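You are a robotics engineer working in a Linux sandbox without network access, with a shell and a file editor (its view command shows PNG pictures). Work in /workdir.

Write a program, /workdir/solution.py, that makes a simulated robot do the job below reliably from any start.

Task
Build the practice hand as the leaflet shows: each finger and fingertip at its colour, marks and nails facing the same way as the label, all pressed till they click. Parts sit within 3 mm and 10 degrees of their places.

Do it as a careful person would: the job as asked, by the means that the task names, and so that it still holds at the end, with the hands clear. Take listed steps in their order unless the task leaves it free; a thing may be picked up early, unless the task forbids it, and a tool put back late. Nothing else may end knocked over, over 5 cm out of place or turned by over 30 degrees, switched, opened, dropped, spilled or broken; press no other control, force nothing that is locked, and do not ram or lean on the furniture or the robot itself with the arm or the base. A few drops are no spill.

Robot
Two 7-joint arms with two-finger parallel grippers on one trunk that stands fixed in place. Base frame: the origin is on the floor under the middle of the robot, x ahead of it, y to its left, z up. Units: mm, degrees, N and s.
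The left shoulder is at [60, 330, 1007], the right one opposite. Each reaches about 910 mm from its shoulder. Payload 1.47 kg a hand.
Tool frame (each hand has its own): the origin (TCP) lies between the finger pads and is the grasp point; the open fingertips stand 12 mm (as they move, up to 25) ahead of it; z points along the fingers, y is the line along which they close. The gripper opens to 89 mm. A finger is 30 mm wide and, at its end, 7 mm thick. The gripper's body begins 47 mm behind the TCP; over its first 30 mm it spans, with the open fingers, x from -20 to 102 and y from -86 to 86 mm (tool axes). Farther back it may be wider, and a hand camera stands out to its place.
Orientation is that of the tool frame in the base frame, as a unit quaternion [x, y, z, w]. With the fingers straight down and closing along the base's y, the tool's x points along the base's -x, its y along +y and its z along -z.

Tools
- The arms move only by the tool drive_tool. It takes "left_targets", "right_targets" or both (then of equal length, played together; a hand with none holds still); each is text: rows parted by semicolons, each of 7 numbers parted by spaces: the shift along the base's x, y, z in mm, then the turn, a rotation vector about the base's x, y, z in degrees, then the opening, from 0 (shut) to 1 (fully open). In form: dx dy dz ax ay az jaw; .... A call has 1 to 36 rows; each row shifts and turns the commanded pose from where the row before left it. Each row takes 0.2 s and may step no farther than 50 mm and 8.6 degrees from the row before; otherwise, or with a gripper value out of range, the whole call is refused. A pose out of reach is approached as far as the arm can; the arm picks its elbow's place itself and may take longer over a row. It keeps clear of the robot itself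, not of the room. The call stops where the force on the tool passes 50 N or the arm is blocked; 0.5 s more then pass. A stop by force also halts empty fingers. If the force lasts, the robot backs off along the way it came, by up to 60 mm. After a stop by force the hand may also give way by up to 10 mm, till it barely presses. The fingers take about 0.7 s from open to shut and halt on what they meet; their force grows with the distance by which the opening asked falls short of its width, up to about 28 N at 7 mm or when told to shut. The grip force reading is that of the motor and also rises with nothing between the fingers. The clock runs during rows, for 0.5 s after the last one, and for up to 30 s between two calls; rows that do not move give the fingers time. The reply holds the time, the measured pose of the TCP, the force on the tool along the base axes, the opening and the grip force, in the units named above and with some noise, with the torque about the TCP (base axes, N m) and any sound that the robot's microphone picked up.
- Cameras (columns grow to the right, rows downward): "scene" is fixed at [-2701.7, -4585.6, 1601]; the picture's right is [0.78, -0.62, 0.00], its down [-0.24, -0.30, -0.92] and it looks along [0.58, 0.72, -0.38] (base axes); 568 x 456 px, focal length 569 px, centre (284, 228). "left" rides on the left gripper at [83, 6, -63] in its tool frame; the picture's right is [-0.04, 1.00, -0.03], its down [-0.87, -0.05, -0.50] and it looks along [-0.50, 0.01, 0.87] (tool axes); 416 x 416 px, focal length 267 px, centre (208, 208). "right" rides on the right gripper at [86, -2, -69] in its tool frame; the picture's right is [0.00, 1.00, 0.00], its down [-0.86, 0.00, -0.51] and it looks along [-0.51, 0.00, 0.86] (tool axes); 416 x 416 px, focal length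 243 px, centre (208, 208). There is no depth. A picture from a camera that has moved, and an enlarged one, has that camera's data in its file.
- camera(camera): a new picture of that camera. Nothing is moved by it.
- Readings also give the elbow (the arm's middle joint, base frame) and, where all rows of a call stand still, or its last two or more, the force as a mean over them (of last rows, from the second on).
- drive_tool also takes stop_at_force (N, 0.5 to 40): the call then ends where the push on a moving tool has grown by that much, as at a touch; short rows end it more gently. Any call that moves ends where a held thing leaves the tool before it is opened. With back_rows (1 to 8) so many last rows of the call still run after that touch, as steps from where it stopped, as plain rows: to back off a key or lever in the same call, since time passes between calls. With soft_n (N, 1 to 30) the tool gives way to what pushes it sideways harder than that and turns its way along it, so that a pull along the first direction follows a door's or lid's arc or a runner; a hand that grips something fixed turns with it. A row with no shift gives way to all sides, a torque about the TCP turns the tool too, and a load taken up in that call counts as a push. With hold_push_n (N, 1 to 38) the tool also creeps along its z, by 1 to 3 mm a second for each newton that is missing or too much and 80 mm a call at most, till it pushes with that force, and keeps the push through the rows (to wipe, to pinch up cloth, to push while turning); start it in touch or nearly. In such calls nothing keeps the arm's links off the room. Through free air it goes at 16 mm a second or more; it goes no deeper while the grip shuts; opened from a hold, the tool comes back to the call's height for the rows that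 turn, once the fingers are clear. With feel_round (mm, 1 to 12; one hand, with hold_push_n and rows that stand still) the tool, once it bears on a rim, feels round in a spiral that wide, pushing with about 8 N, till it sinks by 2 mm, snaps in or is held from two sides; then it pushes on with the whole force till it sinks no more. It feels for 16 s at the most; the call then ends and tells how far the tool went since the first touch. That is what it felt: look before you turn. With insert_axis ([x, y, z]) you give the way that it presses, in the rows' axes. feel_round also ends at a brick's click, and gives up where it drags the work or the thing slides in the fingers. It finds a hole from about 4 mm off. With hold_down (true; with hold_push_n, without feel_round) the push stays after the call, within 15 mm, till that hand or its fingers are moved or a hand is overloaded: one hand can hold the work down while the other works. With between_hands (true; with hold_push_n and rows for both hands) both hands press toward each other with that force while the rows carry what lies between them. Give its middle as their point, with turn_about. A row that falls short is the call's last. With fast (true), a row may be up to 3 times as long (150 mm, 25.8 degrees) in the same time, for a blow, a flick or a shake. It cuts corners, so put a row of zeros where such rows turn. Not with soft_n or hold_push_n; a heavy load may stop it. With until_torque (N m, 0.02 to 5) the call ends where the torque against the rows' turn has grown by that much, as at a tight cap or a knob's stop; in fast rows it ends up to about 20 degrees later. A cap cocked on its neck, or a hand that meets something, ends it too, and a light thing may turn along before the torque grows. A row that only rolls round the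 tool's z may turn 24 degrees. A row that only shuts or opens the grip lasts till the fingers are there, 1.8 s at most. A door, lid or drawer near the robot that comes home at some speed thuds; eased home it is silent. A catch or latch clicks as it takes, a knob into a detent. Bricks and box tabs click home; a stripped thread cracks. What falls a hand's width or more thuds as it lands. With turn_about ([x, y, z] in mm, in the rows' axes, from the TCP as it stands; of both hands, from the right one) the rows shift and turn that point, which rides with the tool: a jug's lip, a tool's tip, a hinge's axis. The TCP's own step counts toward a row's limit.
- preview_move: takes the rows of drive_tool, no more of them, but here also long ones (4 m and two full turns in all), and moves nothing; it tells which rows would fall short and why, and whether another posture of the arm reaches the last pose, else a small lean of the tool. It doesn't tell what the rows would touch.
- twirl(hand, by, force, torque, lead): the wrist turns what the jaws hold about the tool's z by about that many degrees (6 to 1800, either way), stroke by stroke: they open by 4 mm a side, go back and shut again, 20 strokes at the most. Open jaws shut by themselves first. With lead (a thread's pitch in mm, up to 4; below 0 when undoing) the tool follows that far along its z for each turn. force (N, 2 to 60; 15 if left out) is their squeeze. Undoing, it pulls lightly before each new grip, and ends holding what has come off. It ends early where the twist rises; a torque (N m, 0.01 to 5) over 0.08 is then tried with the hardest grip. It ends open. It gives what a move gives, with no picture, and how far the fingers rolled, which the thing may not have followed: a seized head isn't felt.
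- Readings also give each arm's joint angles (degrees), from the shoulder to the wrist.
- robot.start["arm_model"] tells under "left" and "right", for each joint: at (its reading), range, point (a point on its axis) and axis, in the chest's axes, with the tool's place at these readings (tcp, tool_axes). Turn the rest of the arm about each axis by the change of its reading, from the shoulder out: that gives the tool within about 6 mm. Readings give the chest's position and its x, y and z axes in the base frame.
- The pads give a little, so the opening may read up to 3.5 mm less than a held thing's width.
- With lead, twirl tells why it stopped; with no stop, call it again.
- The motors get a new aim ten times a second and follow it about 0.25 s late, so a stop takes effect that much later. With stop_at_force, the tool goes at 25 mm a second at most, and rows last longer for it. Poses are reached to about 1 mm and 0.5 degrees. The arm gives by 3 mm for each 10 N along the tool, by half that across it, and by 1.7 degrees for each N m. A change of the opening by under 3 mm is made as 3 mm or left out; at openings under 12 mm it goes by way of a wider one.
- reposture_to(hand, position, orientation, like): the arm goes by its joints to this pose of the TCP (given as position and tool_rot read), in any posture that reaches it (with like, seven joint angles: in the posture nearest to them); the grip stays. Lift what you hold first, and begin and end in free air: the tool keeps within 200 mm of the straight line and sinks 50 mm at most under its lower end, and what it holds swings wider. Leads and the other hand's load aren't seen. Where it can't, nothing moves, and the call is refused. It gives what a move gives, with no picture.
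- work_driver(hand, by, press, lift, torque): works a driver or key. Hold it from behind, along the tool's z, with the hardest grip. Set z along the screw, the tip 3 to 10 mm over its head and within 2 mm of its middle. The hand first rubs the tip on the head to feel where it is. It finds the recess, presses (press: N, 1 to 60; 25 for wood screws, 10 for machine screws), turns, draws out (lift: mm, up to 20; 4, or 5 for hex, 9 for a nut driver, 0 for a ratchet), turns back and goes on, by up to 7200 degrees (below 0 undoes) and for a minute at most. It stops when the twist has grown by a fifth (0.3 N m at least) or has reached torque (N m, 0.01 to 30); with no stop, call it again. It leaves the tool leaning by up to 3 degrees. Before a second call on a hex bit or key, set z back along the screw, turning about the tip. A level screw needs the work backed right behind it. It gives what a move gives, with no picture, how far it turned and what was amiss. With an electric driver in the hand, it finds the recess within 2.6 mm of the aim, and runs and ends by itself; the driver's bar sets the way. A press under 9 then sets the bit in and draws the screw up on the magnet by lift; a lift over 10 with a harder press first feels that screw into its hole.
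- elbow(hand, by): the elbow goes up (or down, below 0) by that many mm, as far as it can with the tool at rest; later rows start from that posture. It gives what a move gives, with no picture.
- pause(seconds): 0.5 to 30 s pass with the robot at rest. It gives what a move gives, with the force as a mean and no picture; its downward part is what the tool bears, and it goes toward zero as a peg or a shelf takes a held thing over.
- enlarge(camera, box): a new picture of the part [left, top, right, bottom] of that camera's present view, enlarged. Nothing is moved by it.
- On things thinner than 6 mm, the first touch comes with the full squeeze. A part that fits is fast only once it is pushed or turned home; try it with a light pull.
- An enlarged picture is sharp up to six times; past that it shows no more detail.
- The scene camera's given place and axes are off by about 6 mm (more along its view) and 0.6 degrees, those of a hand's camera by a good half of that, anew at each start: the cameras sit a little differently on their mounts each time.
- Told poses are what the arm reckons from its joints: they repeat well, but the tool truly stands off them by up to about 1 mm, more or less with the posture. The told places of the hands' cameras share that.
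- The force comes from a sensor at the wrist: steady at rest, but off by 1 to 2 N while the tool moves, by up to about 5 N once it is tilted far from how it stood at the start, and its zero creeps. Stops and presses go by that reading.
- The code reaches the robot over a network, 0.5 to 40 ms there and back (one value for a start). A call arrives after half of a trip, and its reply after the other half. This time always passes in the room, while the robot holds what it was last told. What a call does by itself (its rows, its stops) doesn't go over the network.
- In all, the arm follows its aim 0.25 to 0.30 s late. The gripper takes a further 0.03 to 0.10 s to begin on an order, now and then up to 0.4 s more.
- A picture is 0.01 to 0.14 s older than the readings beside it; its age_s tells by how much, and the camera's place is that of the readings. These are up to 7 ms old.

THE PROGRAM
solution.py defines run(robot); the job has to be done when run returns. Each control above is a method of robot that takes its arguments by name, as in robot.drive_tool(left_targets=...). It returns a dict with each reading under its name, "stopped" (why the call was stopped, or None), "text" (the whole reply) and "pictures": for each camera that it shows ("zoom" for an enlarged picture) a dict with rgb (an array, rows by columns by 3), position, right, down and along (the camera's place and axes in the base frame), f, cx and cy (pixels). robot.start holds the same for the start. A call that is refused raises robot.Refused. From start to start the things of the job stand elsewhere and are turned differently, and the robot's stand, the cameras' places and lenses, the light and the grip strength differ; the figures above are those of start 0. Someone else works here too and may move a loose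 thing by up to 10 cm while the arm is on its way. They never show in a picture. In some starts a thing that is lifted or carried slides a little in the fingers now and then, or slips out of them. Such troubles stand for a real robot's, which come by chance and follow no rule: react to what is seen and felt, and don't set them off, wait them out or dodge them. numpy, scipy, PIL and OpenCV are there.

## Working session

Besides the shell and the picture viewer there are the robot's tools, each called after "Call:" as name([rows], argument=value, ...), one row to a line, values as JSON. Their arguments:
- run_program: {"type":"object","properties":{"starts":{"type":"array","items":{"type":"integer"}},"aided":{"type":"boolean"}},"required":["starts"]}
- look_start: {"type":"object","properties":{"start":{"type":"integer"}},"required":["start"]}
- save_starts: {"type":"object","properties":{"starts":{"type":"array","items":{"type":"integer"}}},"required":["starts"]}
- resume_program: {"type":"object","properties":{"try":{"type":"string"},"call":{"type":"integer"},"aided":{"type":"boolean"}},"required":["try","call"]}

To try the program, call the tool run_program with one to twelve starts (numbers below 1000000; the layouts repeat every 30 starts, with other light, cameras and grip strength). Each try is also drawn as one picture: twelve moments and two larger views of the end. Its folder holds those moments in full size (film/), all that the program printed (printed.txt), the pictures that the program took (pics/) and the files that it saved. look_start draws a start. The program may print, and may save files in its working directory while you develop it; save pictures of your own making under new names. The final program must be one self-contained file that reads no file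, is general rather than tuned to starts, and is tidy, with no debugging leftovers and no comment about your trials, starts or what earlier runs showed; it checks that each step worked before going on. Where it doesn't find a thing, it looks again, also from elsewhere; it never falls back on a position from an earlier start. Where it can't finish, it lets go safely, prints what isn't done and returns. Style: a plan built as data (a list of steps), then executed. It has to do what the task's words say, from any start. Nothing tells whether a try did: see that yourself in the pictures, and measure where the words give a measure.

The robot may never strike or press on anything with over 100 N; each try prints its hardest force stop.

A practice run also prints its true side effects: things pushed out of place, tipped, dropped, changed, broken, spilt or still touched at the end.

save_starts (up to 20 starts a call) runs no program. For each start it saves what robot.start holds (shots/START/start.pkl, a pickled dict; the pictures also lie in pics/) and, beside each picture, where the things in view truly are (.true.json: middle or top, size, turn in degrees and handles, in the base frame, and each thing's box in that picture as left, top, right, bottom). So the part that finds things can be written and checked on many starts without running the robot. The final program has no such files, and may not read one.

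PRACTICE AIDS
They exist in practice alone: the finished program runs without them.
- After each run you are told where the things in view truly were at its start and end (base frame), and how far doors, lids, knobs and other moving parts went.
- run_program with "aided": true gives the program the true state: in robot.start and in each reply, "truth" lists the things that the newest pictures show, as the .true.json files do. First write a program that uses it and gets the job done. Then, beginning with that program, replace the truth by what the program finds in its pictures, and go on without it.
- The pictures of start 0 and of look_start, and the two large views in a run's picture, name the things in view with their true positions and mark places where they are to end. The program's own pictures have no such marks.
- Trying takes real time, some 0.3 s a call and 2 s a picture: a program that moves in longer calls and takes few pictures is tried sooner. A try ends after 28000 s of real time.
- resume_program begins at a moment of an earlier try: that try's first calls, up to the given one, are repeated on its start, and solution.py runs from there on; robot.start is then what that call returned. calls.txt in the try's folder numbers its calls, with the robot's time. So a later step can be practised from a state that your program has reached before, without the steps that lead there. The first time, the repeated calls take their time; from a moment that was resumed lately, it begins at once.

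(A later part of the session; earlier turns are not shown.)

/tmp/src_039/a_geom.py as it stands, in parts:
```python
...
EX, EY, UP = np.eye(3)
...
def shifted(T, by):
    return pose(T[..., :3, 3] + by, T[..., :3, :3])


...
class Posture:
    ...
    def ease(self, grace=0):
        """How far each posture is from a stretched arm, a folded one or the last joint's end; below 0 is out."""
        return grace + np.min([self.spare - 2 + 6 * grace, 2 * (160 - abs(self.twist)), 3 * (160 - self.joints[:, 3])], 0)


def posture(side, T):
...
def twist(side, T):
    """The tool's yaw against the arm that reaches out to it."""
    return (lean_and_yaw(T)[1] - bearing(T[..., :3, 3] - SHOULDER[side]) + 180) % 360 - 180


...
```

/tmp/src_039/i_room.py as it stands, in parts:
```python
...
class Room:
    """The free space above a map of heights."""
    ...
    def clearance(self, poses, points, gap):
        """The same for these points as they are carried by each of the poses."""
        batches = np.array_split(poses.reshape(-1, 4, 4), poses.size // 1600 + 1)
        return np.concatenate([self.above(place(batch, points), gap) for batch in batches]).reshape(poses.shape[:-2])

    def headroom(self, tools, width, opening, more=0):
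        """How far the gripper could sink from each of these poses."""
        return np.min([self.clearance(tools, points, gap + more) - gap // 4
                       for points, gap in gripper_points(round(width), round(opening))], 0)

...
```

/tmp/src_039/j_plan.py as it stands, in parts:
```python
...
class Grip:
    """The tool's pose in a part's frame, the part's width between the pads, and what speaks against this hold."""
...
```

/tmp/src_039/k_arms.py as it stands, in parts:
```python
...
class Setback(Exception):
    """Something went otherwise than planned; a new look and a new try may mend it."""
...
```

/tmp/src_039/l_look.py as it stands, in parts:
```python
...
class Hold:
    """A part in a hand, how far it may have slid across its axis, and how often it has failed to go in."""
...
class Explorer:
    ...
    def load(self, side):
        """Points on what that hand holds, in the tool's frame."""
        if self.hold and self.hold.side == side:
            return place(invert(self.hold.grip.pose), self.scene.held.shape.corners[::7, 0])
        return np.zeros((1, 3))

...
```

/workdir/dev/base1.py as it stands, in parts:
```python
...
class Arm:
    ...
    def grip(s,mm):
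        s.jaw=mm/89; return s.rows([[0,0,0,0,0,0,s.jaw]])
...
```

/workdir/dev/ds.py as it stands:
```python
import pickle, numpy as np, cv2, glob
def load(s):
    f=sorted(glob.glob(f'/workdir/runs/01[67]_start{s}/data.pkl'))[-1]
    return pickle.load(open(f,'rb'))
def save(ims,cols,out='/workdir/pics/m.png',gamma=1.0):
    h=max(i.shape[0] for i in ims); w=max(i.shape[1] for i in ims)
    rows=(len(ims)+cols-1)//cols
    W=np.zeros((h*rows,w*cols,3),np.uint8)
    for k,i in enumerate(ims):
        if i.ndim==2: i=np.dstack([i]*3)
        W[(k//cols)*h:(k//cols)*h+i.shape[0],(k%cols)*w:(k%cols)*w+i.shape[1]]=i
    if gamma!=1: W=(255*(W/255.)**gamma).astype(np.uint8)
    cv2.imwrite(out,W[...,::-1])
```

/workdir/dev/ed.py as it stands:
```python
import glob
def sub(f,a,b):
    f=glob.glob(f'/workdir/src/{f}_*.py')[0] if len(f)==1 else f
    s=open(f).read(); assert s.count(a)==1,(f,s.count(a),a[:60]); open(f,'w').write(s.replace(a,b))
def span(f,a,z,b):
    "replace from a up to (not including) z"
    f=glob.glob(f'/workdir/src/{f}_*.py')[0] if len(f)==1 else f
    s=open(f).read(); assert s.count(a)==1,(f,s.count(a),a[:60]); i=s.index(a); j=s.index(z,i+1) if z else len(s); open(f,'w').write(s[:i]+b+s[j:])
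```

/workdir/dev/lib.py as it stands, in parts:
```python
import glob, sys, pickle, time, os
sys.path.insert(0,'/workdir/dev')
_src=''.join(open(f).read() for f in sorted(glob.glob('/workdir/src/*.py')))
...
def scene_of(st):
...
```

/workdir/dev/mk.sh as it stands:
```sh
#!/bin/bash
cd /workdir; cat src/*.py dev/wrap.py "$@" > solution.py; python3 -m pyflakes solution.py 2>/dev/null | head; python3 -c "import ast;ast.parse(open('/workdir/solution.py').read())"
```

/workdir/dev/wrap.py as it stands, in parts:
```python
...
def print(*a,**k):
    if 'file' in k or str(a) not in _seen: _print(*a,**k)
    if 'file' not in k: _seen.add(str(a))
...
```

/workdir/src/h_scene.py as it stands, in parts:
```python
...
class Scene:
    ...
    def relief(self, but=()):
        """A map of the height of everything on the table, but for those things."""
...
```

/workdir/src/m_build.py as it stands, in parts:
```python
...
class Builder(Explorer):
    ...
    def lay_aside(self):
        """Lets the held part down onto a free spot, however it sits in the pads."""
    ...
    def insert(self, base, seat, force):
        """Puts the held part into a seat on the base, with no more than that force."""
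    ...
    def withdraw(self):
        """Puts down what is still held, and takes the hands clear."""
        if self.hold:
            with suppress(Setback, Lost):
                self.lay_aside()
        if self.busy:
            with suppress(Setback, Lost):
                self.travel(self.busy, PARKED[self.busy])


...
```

View /workdir/pics/m.png

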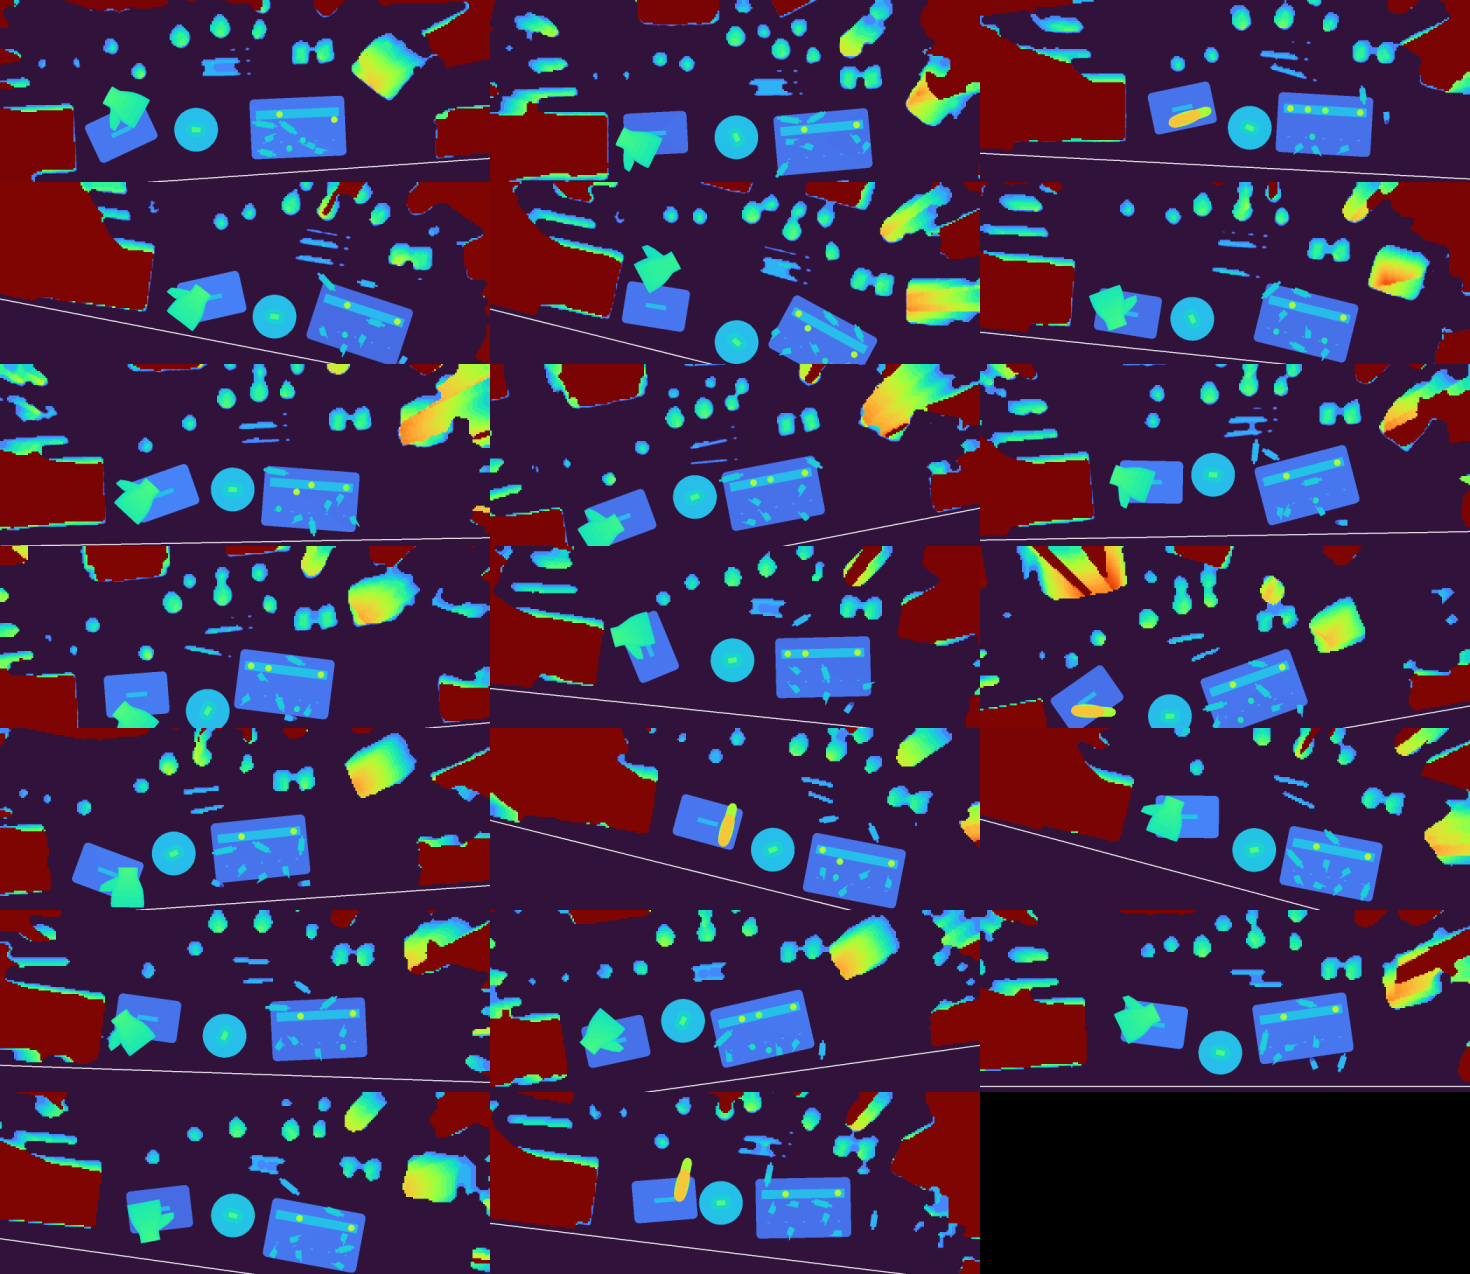

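```bash
cd /workdir && export OMP_NUM_THREADS=1 && cat > /tmp/e.py <<'E'
import sys; sys.path.insert(0,'/workdir/dev')
from ed import *
sub('m','''        if self.hold:
            with suppress(Setback, Lost):
                self.lay_aside()
''','''        for _ in range(3):
            with suppress(Setback, Lost):
                if self.hold:
                    self.lay_aside()
''')
E
python3 /tmp/e.py; cat > /tmp/a.py <<'E'
exec(open('/workdir/dev/lib.py').read())
import types
for r in sorted(glob.glob('runs/039_start*')):
    n=0
    for f in sorted(glob.glob(r+'/v*.pkl'))[9::7]:
        d=pickle.load(open(f,'rb')); st=d['state']
        if not st['hold'] : continue
        B=Builder.__new__(Builder); B.scene=S=scene_of(st); B.hold=Hold(st['hold'][0],Grip(st['hold'][1],st['hold'][2]))
        B.arms=types.SimpleNamespace(tool=lambda s: d['tool'])
        def tr(side,T):
            R=Room(S.relief()); T0=shifted(T,-60*UP)
            print(r[5:],S.held.name,side,T0[:3,3].round(),'head %.0f ease %.0f tw %.0f load %.0f'%(R.headroom(T0,0,B.hold.grip.width+16),posture(side,T).ease()[0],twist(side,T),R.clearance(T0,B.load(side),2))); raise Setback('')
        B.travel=tr
        with suppress(Setback): B.lay_aside()
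        n+=1
        if n>2: break
E
python3 /tmp/a.py
```

```text
039_start120 palm left [700. 330. 797.] head 12 ease 75 tw 0 load 0
039_start120 teal finger left [700. 330. 833.] head 54 ease 67 tw 120 load 0
039_start120 red finger left [695. 330. 802.] head 23 ease 79 tw -90 load 0
039_start121 palm left [545. 190. 804.] head 14 ease 127 tw -44 load 0
039_start121 yellow finger left [545. 190. 823.] head 38 ease 108 tw 106 load 0
039_start121 red finger right [545. 190. 809.] head 24 ease 2 tw 13 load 0
039_start122 palm left [610. 140. 882.] head 84 ease 102 tw 109 load 0
039_start122 yellow finger right [ 610. -445.  832.] head 38 ease 143 tw -78 load 0
039_start122 yellow finger left [610. 140. 838.] head 45 ease 118 tw -101 load 0
039_start123 palm left [750. 235. 806.] head 18 ease 17 tw 8 load 0
039_start123 teal finger right [ 605. -450.  835.] head 48 ease 146 tw 12 load 0
039_start123 red finger right [ 605. -450.  788.] head 0 ease 157 tw 12 load 0
039_start124 palm left [610. 185. 805.] head 13 ease 143 tw -75 load 0
039_start124 palm left [610. 185. 879.] head 88 ease 110 tw -105 load -5
039_start124 red finger right [ 615. -290.  815.] head 23 ease 153 tw 56 load 0
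039_start125 palm left [605.  35. 802.] head 18 ease 94 tw -62 load 0
039_start125 yellow finger right [605.  35. 809.] head 26 ease 57 tw -94 load 0
039_start125 red finger left [605.  35. 811.] head 27 ease 92 tw 88 load 0
039_start126 palm left [730. 215. 801.] head 11 ease 35 tw -110 load 0
039_start126 yellow finger left [730. 215. 822.] head 38 ease 31 tw 100 load 0
039_start126 pink finger right [ 620. -295.  815.] head 32 ease 73 tw -124 load 0
039_start127 palm left [665. 320. 802.] head 12 ease 108 tw 91 load 0
039_start127 palm left [665. 320. 873.] head 89 ease 78 tw 121 load 0
039_start127 yellow finger left [665. 320. 790.] head 6 ease 110 tw -59 load 0
039_start128 palm left [595.  10. 794.] head 12 ease 91 tw 31 load 0
039_start128 teal finger right [595.  10. 829.] head 53 ease 74 tw 58 load 0
039_start128 yellow finger right [595.  10. 826.] head 50 ease 75 tw -92 load 0
039_start129 palm left [635. 270. 803.] head 11 ease 92 tw -114 load 0
039_start129 teal finger right [ 610. -225.  836.] head 51 ease 144 tw -11 load 0
039_start129 red finger left [635. 270. 808.] head 23 ease 133 tw -84 load 0
039_start79 teal finger right [ 595. -375.  827.] head 49 ease 155 tw 35 load 0
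039_start79 teal finger left [690. 405. 828.] head 51 ease 74 tw -7 load 0
039_start79 yellow finger right [ 675. -390.  801.] head 24 ease 96 tw -84 load 0
039_start96 palm right [ 620. -295.  801.] head 18 ease 151 tw -4 load 0
039_start96 teal finger left [750. 190. 830.] head 47 ease 6 tw -49 load 0
039_start96 yellow finger right [ 620. -295.  820.] head 37 ease 133 tw -94 load 0
```

```bash
cd /workdir && dev/mk.sh && rm -rf /tmp/src_040 && cp -r src /tmp/src_040 && python3 -c "import solution" && df -h /workdir | tail -1
```

```text
/dev/vda        252G   14G   68G  17% /
```

Call:
run_program(starts=[128,130,131,132,133,134,135,136,137,138,139,156], aided=true)

```text
start 128: the program ran to its end; ended at 1831 s after 757 calls; force stops 0; side effects: none; picture: runs/040_start128/film.png
truly, at the start (base frame, mm): practice hand stand middle [682.0, 114.0, 776.0], turned 84.0 degrees; plastic palm middle [650.0, 353.0, 776.0], turned -20.0 degrees; plastic thumb middle [740.0, -50.0, 762.0], turned -32.0 degrees; plastic index finger middle [748.0, -5.0, 762.0], turned -97.0 degrees; plastic long finger middle [717.0, -240.0, 800.0], turned -75.0 degrees; plastic ring finger middle [679.0, -95.0, 797.0], turned 105.0 degrees; plastic little finger middle [663.0, -167.0, 768.0], turned -167.0 degrees; red fingertip middle [581.0, -101.0, 767.0], turned 63.0 degrees; yellow fingertip middle [546.0, -251.0, 761.0], turned -178.0 degrees; teal fingertip middle [571.0, -75.0, 767.0], turned -103.0 degrees; purple fingertip middle [584.0, -191.0, 767.0], turned 119.0 degrees; pink fingertip middle [609.0, -179.0, 776.0], turned 81.0 degrees; pink parts board middle [653.0, -154.0, 762.0], turned -75.0 degrees; grey parts board middle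 [662.0, 291.0, 762.0], turned -91.0 degrees
truly, at the end (base frame, mm): practice hand stand middle [703.0, 122.0, 776.0], turned 89.0 degrees; plastic palm middle [703.0, 106.0, 833.0], turned 90.0 degrees; plastic thumb middle [703.0, 55.0, 861.0], turned 93.0 degrees; plastic index finger middle [703.0, 87.0, 913.0], turned 89.0 degrees; plastic long finger middle [703.0, 110.0, 917.0], turned 89.0 degrees; plastic ring finger middle [703.0, 133.0, 915.0], turned 91.0 degrees; plastic little finger middle [703.0, 156.0, 907.0], turned 90.0 degrees; red fingertip middle [703.0, 55.0, 897.0], turned 94.0 degrees; yellow fingertip middle [703.0, 87.0, 957.0], turned 90.0 degrees; teal fingertip middle [704.0, 111.0, 966.0], turned 90.0 degrees; purple fingertip middle [704.0, 134.0, 961.0], turned 91.0 degrees; pink fingertip middle [703.0, 157.0, 946.0], turned 91.0 degrees
truly, parts that move: acetone pump slides from 0 (shut) to 8 (open) mm: -0 at the start, -0 to -0 on the way, -0 at the end
palm: the stand has moved
palm: it has shifted in the grip
palm: it did not click
purple finger: it has shifted in the grip
teal tip: there was no room to take it
real 2327s cpu 314s 297MB

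start 130: the program ran to its end; ended at 1464 s after 617 calls; force stops 0; side effects: none; picture: runs/040_start130/film.png
truly, at the start (base frame, mm): practice hand stand middle [711.0, 71.0, 792.0], turned -80.0 degrees; plastic palm middle [736.0, 368.0, 791.0], turned 15.0 degrees; plastic thumb middle [635.0, -181.0, 783.0], turned 108.0 degrees; plastic index finger middle [691.0, -72.0, 811.0], turned -89.0 degrees; plastic long finger middle [695.0, -272.0, 816.0], turned 91.0 degrees; plastic ring finger middle [692.0, -122.0, 813.0], turned -98.0 degrees; plastic little finger middle [787.0, -111.0, 777.0], turned 32.0 degrees; red fingertip middle [596.0, -91.0, 783.0], turned 127.0 degrees; yellow fingertip middle [600.0, -305.0, 783.0], turned 11.0 degrees; teal fingertip middle [648.0, -91.0, 783.0], turned 137.0 degrees; purple fingertip middle [539.0, -248.0, 777.0], turned 57.0 degrees; pink fingertip middle [565.0, -179.0, 783.0], turned -114.0 degrees; pink parts board middle [653.0, -173.0, 778.0], turned -89.0 degrees
truly, at the end (base frame, mm): practice hand stand middle [677.0, 99.0, 792.0], turned -81.0 degrees; plastic palm middle [674.0, 114.0, 849.0], turned -81.0 degrees; plastic thumb middle [666.0, 165.0, 876.0], turned -79.0 degrees; plastic index finger middle [671.0, 133.0, 928.0], turned -81.0 degrees; plastic long finger middle [675.0, 110.0, 933.0], turned -80.0 degrees; plastic ring finger middle [679.0, 88.0, 930.0], turned -82.0 degrees; plastic little finger middle [682.0, 65.0, 923.0], turned -79.0 degrees; red fingertip middle [666.0, 165.0, 913.0], turned -80.0 degrees; yellow fingertip middle [671.0, 133.0, 973.0], turned -82.0 degrees; teal fingertip middle [675.0, 110.0, 982.0], turned -82.0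 degrees; purple fingertip middle [678.0, 87.0, 977.0], turned -81.0 degrees; pink fingertip middle [682.0, 65.0, 962.0], turned -76.0 degrees
truly, parts that move: acetone pump slides from 0 (shut) to 8 (open) mm: -0 at the start, -0 to -0 on the way, -0 at the end
real 1880s cpu 224s 256MB

start 131: the program ran to its end; ended at 1133 s after 470 calls; force stops 0; side effects: none; picture: runs/040_start131/film.png
truly, at the start (base frame, mm): practice hand stand middle [514.0, 237.0, 773.0], turned -88.0 degrees; plastic palm middle [527.0, 455.0, 812.0], turned 87.0 degrees; plastic thumb middle [663.0, -15.0, 765.0], turned -9.0 degrees; plastic index finger middle [541.0, 108.0, 765.0], turned 17.0 degrees; plastic long finger middle [654.0, -85.0, 797.0], turned -70.0 degrees; plastic ring finger middle [603.0, 57.0, 795.0], turned 117.0 degrees; plastic little finger middle [585.0, -30.0, 765.0], turned -39.0 degrees; red fingertip middle [502.0, 35.0, 774.0], turned 111.0 degrees; yellow fingertip middle [527.0, -135.0, 761.0], turned -127.0 degrees; teal fingertip middle [496.0, 101.0, 764.0], turned 62.0 degrees; purple fingertip middle [538.0, -72.0, 764.0], turned 14.0 degrees; pink fingertip middle [557.0, 5.0, 774.0], turned 123.0 degrees; grey parts board middle [562.0, 474.0, 759.0], turned -55.0 degrees; practice nail middle [670.0, 517.0, 761.0], turned -95.0 degrees; practice nail middle [733.0, 440.0, 761.0], turned -55.0 degrees; pink gel pot middle [786.0, 295.0, 759.0], turned -69.0 degrees
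truly, at the end (base frame, mm): practice hand stand middle [513.0, 238.0, 773.0], turned -87.0 degrees; plastic palm middle [512.0, 253.0, 830.0], turned -87.0 degrees; plastic thumb middle [509.0, 304.0, 858.0], turned -87.0 degrees; plastic index finger middle [511.0, 272.0, 910.0], turned -88.0 degrees; plastic long finger middle [513.0, 249.0, 914.0], turned -87.0 degrees; plastic ring finger middle [514.0, 226.0, 912.0], turned -87.0 degrees; plastic little finger middle [515.0, 203.0, 904.0], turned -87.0 degrees; red fingertip middle [509.0, 305.0, 894.0], turned -87.0 degrees; yellow fingertip middle [511.0, 272.0, 954.0], turned -86.0 degrees; teal fingertip middle [512.0, 249.0, 963.0], turned -86.0 degrees; purple fingertip middle [514.0, 226.0, 958.0], turned -86.0 degrees; pink fingertip middle [515.0, 203.0, 943.0], turned -87.0 degrees; grey parts board middle [562.0, 474.0, 759.0], turned -55.0 degrees
truly, parts that move: acetone pump slides from 0 (shut) to 8 (open) mm: -0 at the start, -0 to -0 on the way, -0 at the end
real 1555s cpu 195s 256MB

start 132: the program ran to its end; ended at 1415 s after 592 calls; force stops 0; side effects: none; picture: runs/040_start132/film.png
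truly, at the start (base frame, mm): practice hand stand middle [640.0, 282.0, 777.0], turned -67.0 degrees; plastic palm middle [544.0, 430.0, 776.0], turned -91.0 degrees; plastic thumb middle [664.0, -82.0, 768.0], turned -93.0 degrees; plastic index finger middle [648.0, 138.0, 769.0], turned -169.0 degrees; plastic long finger middle [689.0, 89.0, 801.0], turned 87.0 degrees; plastic ring finger middle [704.0, -60.0, 798.0], turned 98.0 degrees; plastic little finger middle [658.0, 31.0, 768.0], turned -31.0 degrees; red fingertip middle [590.0, 92.0, 768.0], turned -135.0 degrees; yellow fingertip middle [555.0, -89.0, 762.0], turned -174.0 degrees; teal fingertip middle [552.0, 157.0, 762.0], turned -31.0 degrees; purple fingertip middle [586.0, -38.0, 768.0], turned -84.0 degrees; pink fingertip middle [571.0, 34.0, 768.0], turned -150.0 degrees; grey parts board middle [587.0, 471.0, 763.0], turned -110.0 degrees; practice nail middle [769.0, 535.0, 765.0], turned -102.0 degrees; gel brush middle [765.0, 173.0, 758.0], turned -79.0 degrees; practice nail middle [831.0, 373.0, 765.0], turned -77.0 degrees
truly, at the end (base frame, mm): practice hand stand middle [643.0, 281.0, 777.0], turned -61.0 degrees; plastic palm middle [635.0, 295.0, 834.0], turned -61.0 degrees; plastic thumb middle [611.0, 340.0, 861.0], turned -61.0 degrees; plastic index finger middle [626.0, 312.0, 913.0], turned -63.0 degrees; plastic long finger middle [637.0, 291.0, 918.0], turned -63.0 degrees; plastic ring finger middle [649.0, 271.0, 915.0], turned -61.0 degrees; plastic little finger middle [660.0, 251.0, 908.0], turned -59.0 degrees; red fingertip middle [610.0, 341.0, 898.0], turned -61.0 degrees; yellow fingertip middle [626.0, 311.0, 958.0], turned -61.0 degrees; teal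 fingertip middle [637.0, 291.0, 967.0], turned -61.0 degrees; purple fingertip middle [648.0, 271.0, 962.0], turned -61.0 degrees; pink fingertip middle [659.0, 252.0, 947.0], turned -62.0 degrees; grey parts board middle [587.0, 471.0, 763.0], turned -110.0 degrees
real 1924s cpu 239s 275MB

start 133: the program ran to its end; ended at 1285 s after 544 calls; force stops 0; side effects: none; picture: runs/040_start133/film.png
truly, at the start (base frame, mm): practice hand stand middle [652.0, -29.0, 778.0], turned -71.0 degrees; plastic palm middle [722.0, 100.0, 817.0], turned 165.0 degrees; plastic thumb middle [738.0, -189.0, 764.0], turned -171.0 degrees; plastic index finger middle [618.0, -220.0, 796.0], turned 67.0 degrees; plastic long finger middle [612.0, -367.0, 802.0], turned -101.0 degrees; plastic ring finger middle [651.0, -171.0, 799.0], turned -107.0 degrees; plastic little finger middle [700.0, -317.0, 764.0], turned -64.0 degrees; red fingertip middle [573.0, -209.0, 778.0], turned 78.0 degrees; yellow fingertip middle [561.0, -361.0, 769.0], turned 74.0 degrees; teal fingertip middle [580.0, -294.0, 769.0], turned 20.0 degrees; purple fingertip middle [582.0, -170.0, 769.0], turned -102.0 degrees; pink fingertip middle [534.0, -233.0, 769.0], turned 37.0 degrees; grey parts board middle [731.0, 157.0, 764.0], turned -106.0 degrees; pink parts board middle [592.0, -262.0, 764.0], turned -101.0 degrees
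truly, at the end (base frame, mm): practice hand stand middle [653.0, -31.0, 778.0], turned -72.0 degrees; plastic palm middle [648.0, -16.0, 835.0], turned -72.0 degrees; plastic thumb middle [631.0, 32.0, 862.0], turned -71.0 degrees; plastic index finger middle [642.0, 2.0, 914.0], turned -71.0 degrees; plastic long finger middle [649.0, -20.0, 919.0], turned -72.0 degrees; plastic ring finger middle [656.0, -42.0, 916.0], turned -71.0 degrees; plastic little finger middle [663.0, -64.0, 909.0], turned -71.0 degrees; red fingertip middle [631.0, 32.0, 898.0], turned -70.0 degrees; yellow fingertip middle [641.0, 2.0, 959.0], turned -71.0 degrees; teal fingertip middle [649.0, -20.0, 967.0], turned -69.0 degrees; purple fingertip middle [656.0, -43.0, 963.0], turned -71.0 degrees; pink fingertip middle [663.0, -63.0, 948.0], turned -69.0 degrees
truly, parts that move: acetone pump slides from 0 (shut) to 8 (open) mm: -0 at the start, -0 to -0 on the way, -0 at the end
yellow tip: the yellow tip is no longer in the grip
real 1724s cpu 215s 278MB

start 134: the program ran to its end; ended at 1299 s after 534 calls; force stops 0; side effects: none; picture: runs/040_start134/film.png
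truly, at the start (base frame, mm): practice hand stand middle [698.0, 1.0, 790.0], turned -69.0 degrees; plastic palm middle [749.0, 256.0, 790.0], turned -111.0 degrees; plastic thumb middle [533.0, -321.0, 782.0], turned 65.0 degrees; plastic index finger middle [627.0, -120.0, 782.0], turned 130.0 degrees; plastic long finger middle [632.0, -329.0, 814.0], turned -101.0 degrees; plastic ring finger middle [661.0, -181.0, 812.0], turned 88.0 degrees; plastic little finger middle [687.0, -226.0, 782.0], turned -47.0 degrees; red fingertip middle [547.0, -191.0, 781.0], turned -27.0 degrees; yellow fingertip middle [561.0, -130.0, 781.0], turned -69.0 degrees; teal fingertip middle [605.0, -207.0, 781.0], turned -106.0 degrees; purple fingertip middle [537.0, -238.0, 781.0], turned -142.0 degrees; pink fingertip middle [587.0, -261.0, 781.0], turned -152.0 degrees; pink parts board middle [612.0, -223.0, 777.0], turned -101.0 degrees
truly, at the end (base frame, mm): practice hand stand middle [667.0, 0.0, 790.0], turned -79.0 degrees; plastic palm middle [664.0, 15.0, 847.0], turned -79.0 degrees; plastic thumb middle [655.0, 66.0, 875.0], turned -80.0 degrees; plastic index finger middle [661.0, 34.0, 927.0], turned -78.0 degrees; plastic long finger middle [665.0, 11.0, 932.0], turned -80.0 degrees; plastic ring finger middle [670.0, -11.0, 929.0], turned -80.0 degrees; plastic little finger middle [674.0, -34.0, 922.0], turned -78.0 degrees; red fingertip middle [654.0, 66.0, 911.0], turned -81.0 degrees; yellow fingertip middle [660.0, 34.0, 971.0], turned -80.0 degrees; teal fingertip middle [665.0, 11.0, 981.0], turned -78.0 degrees; purple fingertip middle [670.0, -11.0, 975.0], turned -83.0 degrees; pink fingertip middle [674.0, -34.0, 960.0], turned -77.0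 degrees
real 1706s cpu 196s 256MB

start 135: the program ran to its end; ended at 2202 s after 894 calls; force stops 0; side effects: none; picture: runs/040_start135/film.png
truly, at the start (base frame, mm): practice hand stand middle [695.0, 114.0, 789.0], turned 165.0 degrees; plastic palm middle [644.0, 419.0, 789.0], turned -53.0 degrees; plastic thumb middle [779.0, -83.0, 775.0], turned 145.0 degrees; plastic index finger middle [720.0, -14.0, 781.0], turned -3.0 degrees; plastic long finger middle [703.0, -229.0, 813.0], turned 93.0 degrees; plastic ring finger middle [696.0, -79.0, 811.0], turned -87.0 degrees; plastic little finger middle [734.0, -159.0, 781.0], turned -140.0 degrees; red fingertip middle [617.0, -22.0, 780.0], turned 54.0 degrees; yellow fingertip middle [654.0, -204.0, 780.0], turned 62.0 degrees; teal fingertip middle [585.0, -130.0, 780.0], turned -83.0 degrees; purple fingertip middle [607.0, -201.0, 790.0], turned 96.0 degrees; pink fingertip middle [631.0, -58.0, 780.0], turned 123.0 degrees; pink parts board middle [658.0, -131.0, 776.0], turned -87.0 degrees; grey parts board middle [690.0, 359.0, 775.0], turned -98.0 degrees
truly, at the end (base frame, mm): practice hand stand middle [659.0, 123.0, 789.0], turned 154.0 degrees; plastic palm middle [673.0, 117.0, 846.0], turned 154.0 degrees; plastic thumb middle [719.0, 94.0, 874.0], turned 155.0 degrees; plastic index finger middle [690.0, 108.0, 926.0], turned 153.0 degrees; plastic long finger middle [669.0, 118.0, 930.0], turned 155.0 degrees; plastic ring finger middle [649.0, 128.0, 928.0], turned 154.0 degrees; plastic little finger middle [628.0, 138.0, 920.0], turned 154.0 degrees; red fingertip middle [719.0, 95.0, 910.0], turned 154.0 degrees; yellow fingertip middle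 [690.0, 109.0, 970.0], turned 153.0 degrees; teal fingertip middle [669.0, 119.0, 979.0], turned 154.0 degrees; purple fingertip middle [649.0, 129.0, 974.0], turned 154.0 degrees; pink fingertip middle [628.0, 139.0, 960.0], turned 155.0 degrees
truly, parts that move: acetone pump slides from 0 (shut) to 8 (open) mm: -0 at the start, -0 to -0 on the way, -0 at the end
palm: the stand is not where it was
palm: there was no room to take it
yellow tip: the yellow tip is no longer in the grip
real 2597s cpu 303s 279MB

start 136: the program ran to its end; ended at 1470 s after 623 calls; force stops 0; side effects: none; picture: runs/040_start136/film.png
truly, at the start (base frame, mm): practice hand stand middle [681.0, 228.0, 792.0], turned -27.0 degrees; plastic palm middle [635.0, 453.0, 791.0], turned 50.0 degrees; plastic thumb middle [600.0, -169.0, 777.0], turned -4.0 degrees; plastic index finger middle [631.0, 112.0, 783.0], turned 41.0 degrees; plastic long finger middle [687.0, 60.0, 816.0], turned 103.0 degrees; plastic ring finger middle [722.0, -86.0, 813.0], turned 108.0 degrees; plastic little finger middle [699.0, 12.0, 806.0], turned -83.0 degrees; red fingertip middle [607.0, 30.0, 792.0], turned 115.0 degrees; yellow fingertip middle [603.0, -46.0, 783.0], turned 94.0 degrees; teal fingertip middle [584.0, 97.0, 783.0], turned 95.0 degrees; purple fingertip middle [613.0, -89.0, 783.0], turned -128.0 degrees; pink fingertip middle [598.0, -17.0, 792.0], turned 96.0 degrees; grey parts board middle [623.0, 420.0, 778.0], turned -77.0 degrees; pink parts board middle [660.0, 2.0, 778.0], turned -77.0 degrees
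truly, at the end (base frame, mm): practice hand stand middle [681.0, 228.0, 792.0], turned -27.0 degrees; plastic palm middle [667.0, 235.0, 849.0], turned -27.0 degrees; plastic thumb middle [622.0, 259.0, 876.0], turned -27.0 degrees; plastic index finger middle [651.0, 244.0, 928.0], turned -27.0 degrees; plastic long finger middle [671.0, 234.0, 933.0], turned -27.0 degrees; plastic ring finger middle [691.0, 223.0, 930.0], turned -27.0 degrees; plastic little finger middle [712.0, 213.0, 923.0], turned -27.0 degrees; red fingertip middle [621.0, 259.0, 913.0], turned -28.0 degrees; yellow fingertip middle [650.0, 244.0, 973.0], turned -27.0 degrees; teal fingertip middle [671.0, 233.0, 981.0], turned -26.0 degrees; purple fingertip middle [691.0, 223.0, 976.0], turned -27.0 degrees; pink fingertip middle [712.0, 212.0, 961.0], turned -27.0 degrees
palm: the pads met something on their way down
palm: it would not go in
real 1913s cpu 217s 261MB

start 137: the program ran to its end; ended at 1611 s after 691 calls; force stops 0; side effects: none; picture: runs/040_start137/film.png
truly, at the start (base frame, mm): practice hand stand middle [592.0, 92.0, 774.0], turned 76.0 degrees; plastic palm middle [697.0, 332.0, 774.0], turned -154.0 degrees; plastic thumb middle [564.0, -255.0, 760.0], turned -106.0 degrees; plastic index finger middle [622.0, -33.0, 766.0], turned -101.0 degrees; plastic long finger middle [716.0, -237.0, 798.0], turned 98.0 degrees; plastic ring finger middle [694.0, -88.0, 796.0], turned -82.0 degrees; plastic little finger middle [732.0, -154.0, 766.0], turned 164.0 degrees; red fingertip middle [606.0, -111.0, 765.0], turned -173.0 degrees; yellow fingertip middle [574.0, -66.0, 765.0], turned -140.0 degrees; teal fingertip middle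 [624.0, -182.0, 765.0], turned 83.0 degrees; purple fingertip middle [562.0, -173.0, 759.0], turned 110.0 degrees; pink fingertip middle [615.0, -229.0, 765.0], turned 138.0 degrees; pink parts board middle [662.0, -144.0, 761.0], turned -82.0 degrees
truly, at the end (base frame, mm): practice hand stand middle [613.0, 102.0, 774.0], turned 53.0 degrees; plastic palm middle [603.0, 90.0, 831.0], turned 53.0 degrees; plastic thumb middle [572.0, 49.0, 859.0], turned 54.0 degrees; plastic index finger middle [592.0, 75.0, 911.0], turned 54.0 degrees; plastic long finger middle [606.0, 93.0, 915.0], turned 54.0 degrees; plastic ring finger middle [620.0, 111.0, 913.0], turned 52.0 degrees; plastic little finger middle [634.0, 129.0, 905.0], turned 54.0 degrees; red fingertip middle [572.0, 48.0, 895.0], turned 54.0 degrees; yellow fingertip middle [592.0, 74.0, 955.0], turned 53.0 degrees; teal fingertip middle [606.0, 93.0, 964.0], turned 53.0 degrees; purple fingertip middle [620.0, 111.0, 959.0], turned 56.0 degrees; pink fingertip middle [634.0, 129.0, 944.0], turned 57.0 degrees
palm: the stand has moved
purple finger: the purple finger is no longer in the grip
real 2055s cpu 264s 278MB

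start 138: the program ran to its end; ended at 1239 s after 530 calls; force stops 0; side effects: none; picture: runs/040_start138/film.png
truly, at the start (base frame, mm): practice hand stand middle [647.0, 114.0, 792.0], turned -105.0 degrees; plastic palm middle [632.0, 344.0, 791.0], turned 101.0 degrees; plastic thumb middle [551.0, -205.0, 784.0], turned 13.0 degrees; plastic index finger middle [729.0, -47.0, 778.0], turned 141.0 degrees; plastic long finger middle [611.0, -224.0, 816.0], turned -97.0 degrees; plastic ring finger middle [639.0, -76.0, 813.0], turned 79.0 degrees; plastic little finger middle [657.0, -174.0, 783.0], turned 158.0 degrees; red fingertip middle [580.0, -66.0, 783.0], turned 13.0 degrees; yellow fingertip middle [578.0, -200.0, 783.0], turned 69.0 degrees; teal fingertip middle [507.0, -185.0, 783.0], turned 144.0 degrees; purple fingertip middle [544.0, -5.0, 783.0], turned 57.0 degrees; pink fingertip middle [529.0, -73.0, 783.0], turned -88.0 degrees; pink parts board middle [590.0, -118.0, 778.0], turned -101.0 degrees; grey parts board middle [666.0, 324.0, 778.0], turned -83.0 degrees
truly, at the end (base frame, mm): practice hand stand middle [649.0, 118.0, 792.0], turned -109.0 degrees; plastic palm middle [655.0, 133.0, 849.0], turned -109.0 degrees; plastic thumb middle [671.0, 181.0, 877.0], turned -109.0 degrees; plastic index finger middle [661.0, 151.0, 929.0], turned -109.0 degrees; plastic long finger middle [653.0, 129.0, 933.0], turned -109.0 degrees; plastic ring finger middle [646.0, 107.0, 931.0], turned -109.0 degrees; plastic little finger middle [638.0, 85.0, 923.0], turned -111.0 degrees; red fingertip middle [671.0, 182.0, 913.0], turned -109.0 degrees; yellow fingertip middle [660.0, 151.0, 973.0],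 turned -109.0 degrees; teal fingertip middle [653.0, 129.0, 982.0], turned -110.0 degrees; purple fingertip middle [645.0, 107.0, 977.0], turned -109.0 degrees; pink fingertip middle [638.0, 86.0, 962.0], turned -107.0 degrees
truly, parts that move: acetone pump slides from 0 (shut) to 8 (open) mm: -0 at the start, -0 to -0 on the way, -0 at the end
teal tip: it has shifted in the grip
real 1679s cpu 206s 250MB

start 139: the program ran to its end; ended at 1657 s after 677 calls; force stops 0; side effects: none; picture: runs/040_start139/film.png
truly, at the start (base frame, mm): practice hand stand middle [720.0, 101.0, 777.0], turned -83.0 degrees; plastic palm middle [748.0, 227.0, 816.0], turned 167.0 degrees; plastic thumb middle [633.0, -317.0, 763.0], turned -98.0 degrees; plastic index finger middle [764.0, -17.0, 766.0], turned 48.0 degrees; plastic long finger middle [710.0, -215.0, 801.0], turned 86.0 degrees; plastic ring finger middle [708.0, -65.0, 798.0], turned 91.0 degrees; plastic little finger middle [680.0, -169.0, 768.0], turned 164.0 degrees; red fingertip middle [635.0, -177.0, 768.0], turned -115.0 degrees; yellow fingertip middle [681.0, -84.0, 768.0], turned 168.0 degrees; teal fingertip middle [595.0, -77.0, 768.0], turned -119.0 degrees; purple fingertip middle [597.0, -208.0, 768.0], turned 178.0 degrees; pink fingertip middle [669.0, -31.0, 768.0], turned 62.0 degrees; pink parts board middle [669.0, -116.0, 763.0], turned -89.0 degrees; grey parts board middle [691.0, 280.0, 763.0], turned -86.0 degrees
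truly, at the end (base frame, mm): practice hand stand middle [688.0, 108.0, 777.0], turned -85.0 degrees; plastic palm middle [687.0, 124.0, 834.0], turned -85.0 degrees; plastic thumb middle [682.0, 175.0, 861.0], turned -88.0 degrees; plastic index finger middle [685.0, 143.0, 913.0], turned -86.0 degrees; plastic long finger middle [687.0, 120.0, 918.0], turned -85.0 degrees; plastic ring finger middle [689.0, 97.0, 915.0], turned -84.0 degrees; plastic little finger middle [691.0, 74.0, 908.0], turned -85.0 degrees; red fingertip middle [681.0, 175.0, 898.0], turned -87.0 degrees; yellow fingertip middle [685.0, 143.0, 958.0], turned -83.0 degrees; teal fingertip middle [687.0, 120.0, 966.0], turned -83.0 degrees; purple fingertip middle [689.0, 97.0, 961.0], turned -84.0 degrees; pink fingertip middle [691.0, 74.0, 947.0], turned -86.0 degrees
truly, parts that move: acetone pump slides from 0 (shut) to 8 (open) mm: -0 at the start, -0 to -0 on the way, -0 at the end
yellow finger: it has shifted in the grip
pink finger: there was no room to take it
real 2115s cpu 282s 270MB

start 156: the program ran to its end; ended at 1279 s after 540 calls; force stops 0; side effects: none; picture: runs/040_start156/film.png
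truly, at the start (base frame, mm): practice hand stand middle [641.0, 114.0, 782.0], turned 87.0 degrees; plastic palm middle [625.0, 392.0, 781.0], turned -133.0 degrees; plastic thumb middle [535.0, -113.0, 773.0], turned -83.0 degrees; plastic index finger middle [692.0, -9.0, 774.0], turned -10.0 degrees; plastic long finger middle [634.0, -68.0, 805.0], turned -85.0 degrees; plastic ring finger middle [654.0, -110.0, 803.0], turned 77.0 degrees; plastic little finger middle [646.0, -210.0, 796.0], turned -86.0 degrees; red fingertip middle [547.0, -233.0, 773.0], turned -63.0 degrees; yellow fingertip middle [593.0, -154.0, 773.0], turned -118.0 degrees; teal fingertip middle [586.0, -16.0, 782.0], turned -79.0 degrees; purple fingertip middle [557.0, -66.0, 773.0], turned -160.0 degrees; pink fingertip middle [611.0, -188.0, 773.0], turned -125.0 degrees; pink parts board middle [614.0, -107.0, 768.0], turned -94.0 degrees; grey parts board middle [631.0, 311.0, 768.0], turned -70.0 degrees
truly, at the end (base frame, mm): practice hand stand middle [642.0, 111.0, 782.0], turned 90.0 degrees; plastic palm middle [642.0, 95.0, 839.0], turned 90.0 degrees; plastic thumb middle [642.0, 44.0, 867.0], turned 90.0 degrees; plastic index finger middle [642.0, 77.0, 919.0], turned 91.0 degrees; plastic long finger middle [642.0, 100.0, 923.0], turned 91.0 degrees; plastic ring finger middle [642.0, 123.0, 921.0], turned 90.0 degrees; plastic little finger middle [642.0, 146.0, 913.0], turned 92.0 degrees; red fingertip middle [643.0, 43.0, 903.0], turned 90.0 degrees; yellow fingertip middle [643.0, 76.0, 963.0], turned 91.0 degrees; teal fingertip middle [643.0, 100.0, 972.0], turned 92.0 degrees; purple fingertip middle [643.0, 123.0, 967.0], turned 91.0 degrees; pink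 fingertip middle [643.0, 146.0, 952.0], turned 91.0 degrees
purple tip: the purple tip is no longer in the grip
real 1676s cpu 196s 265MB
```

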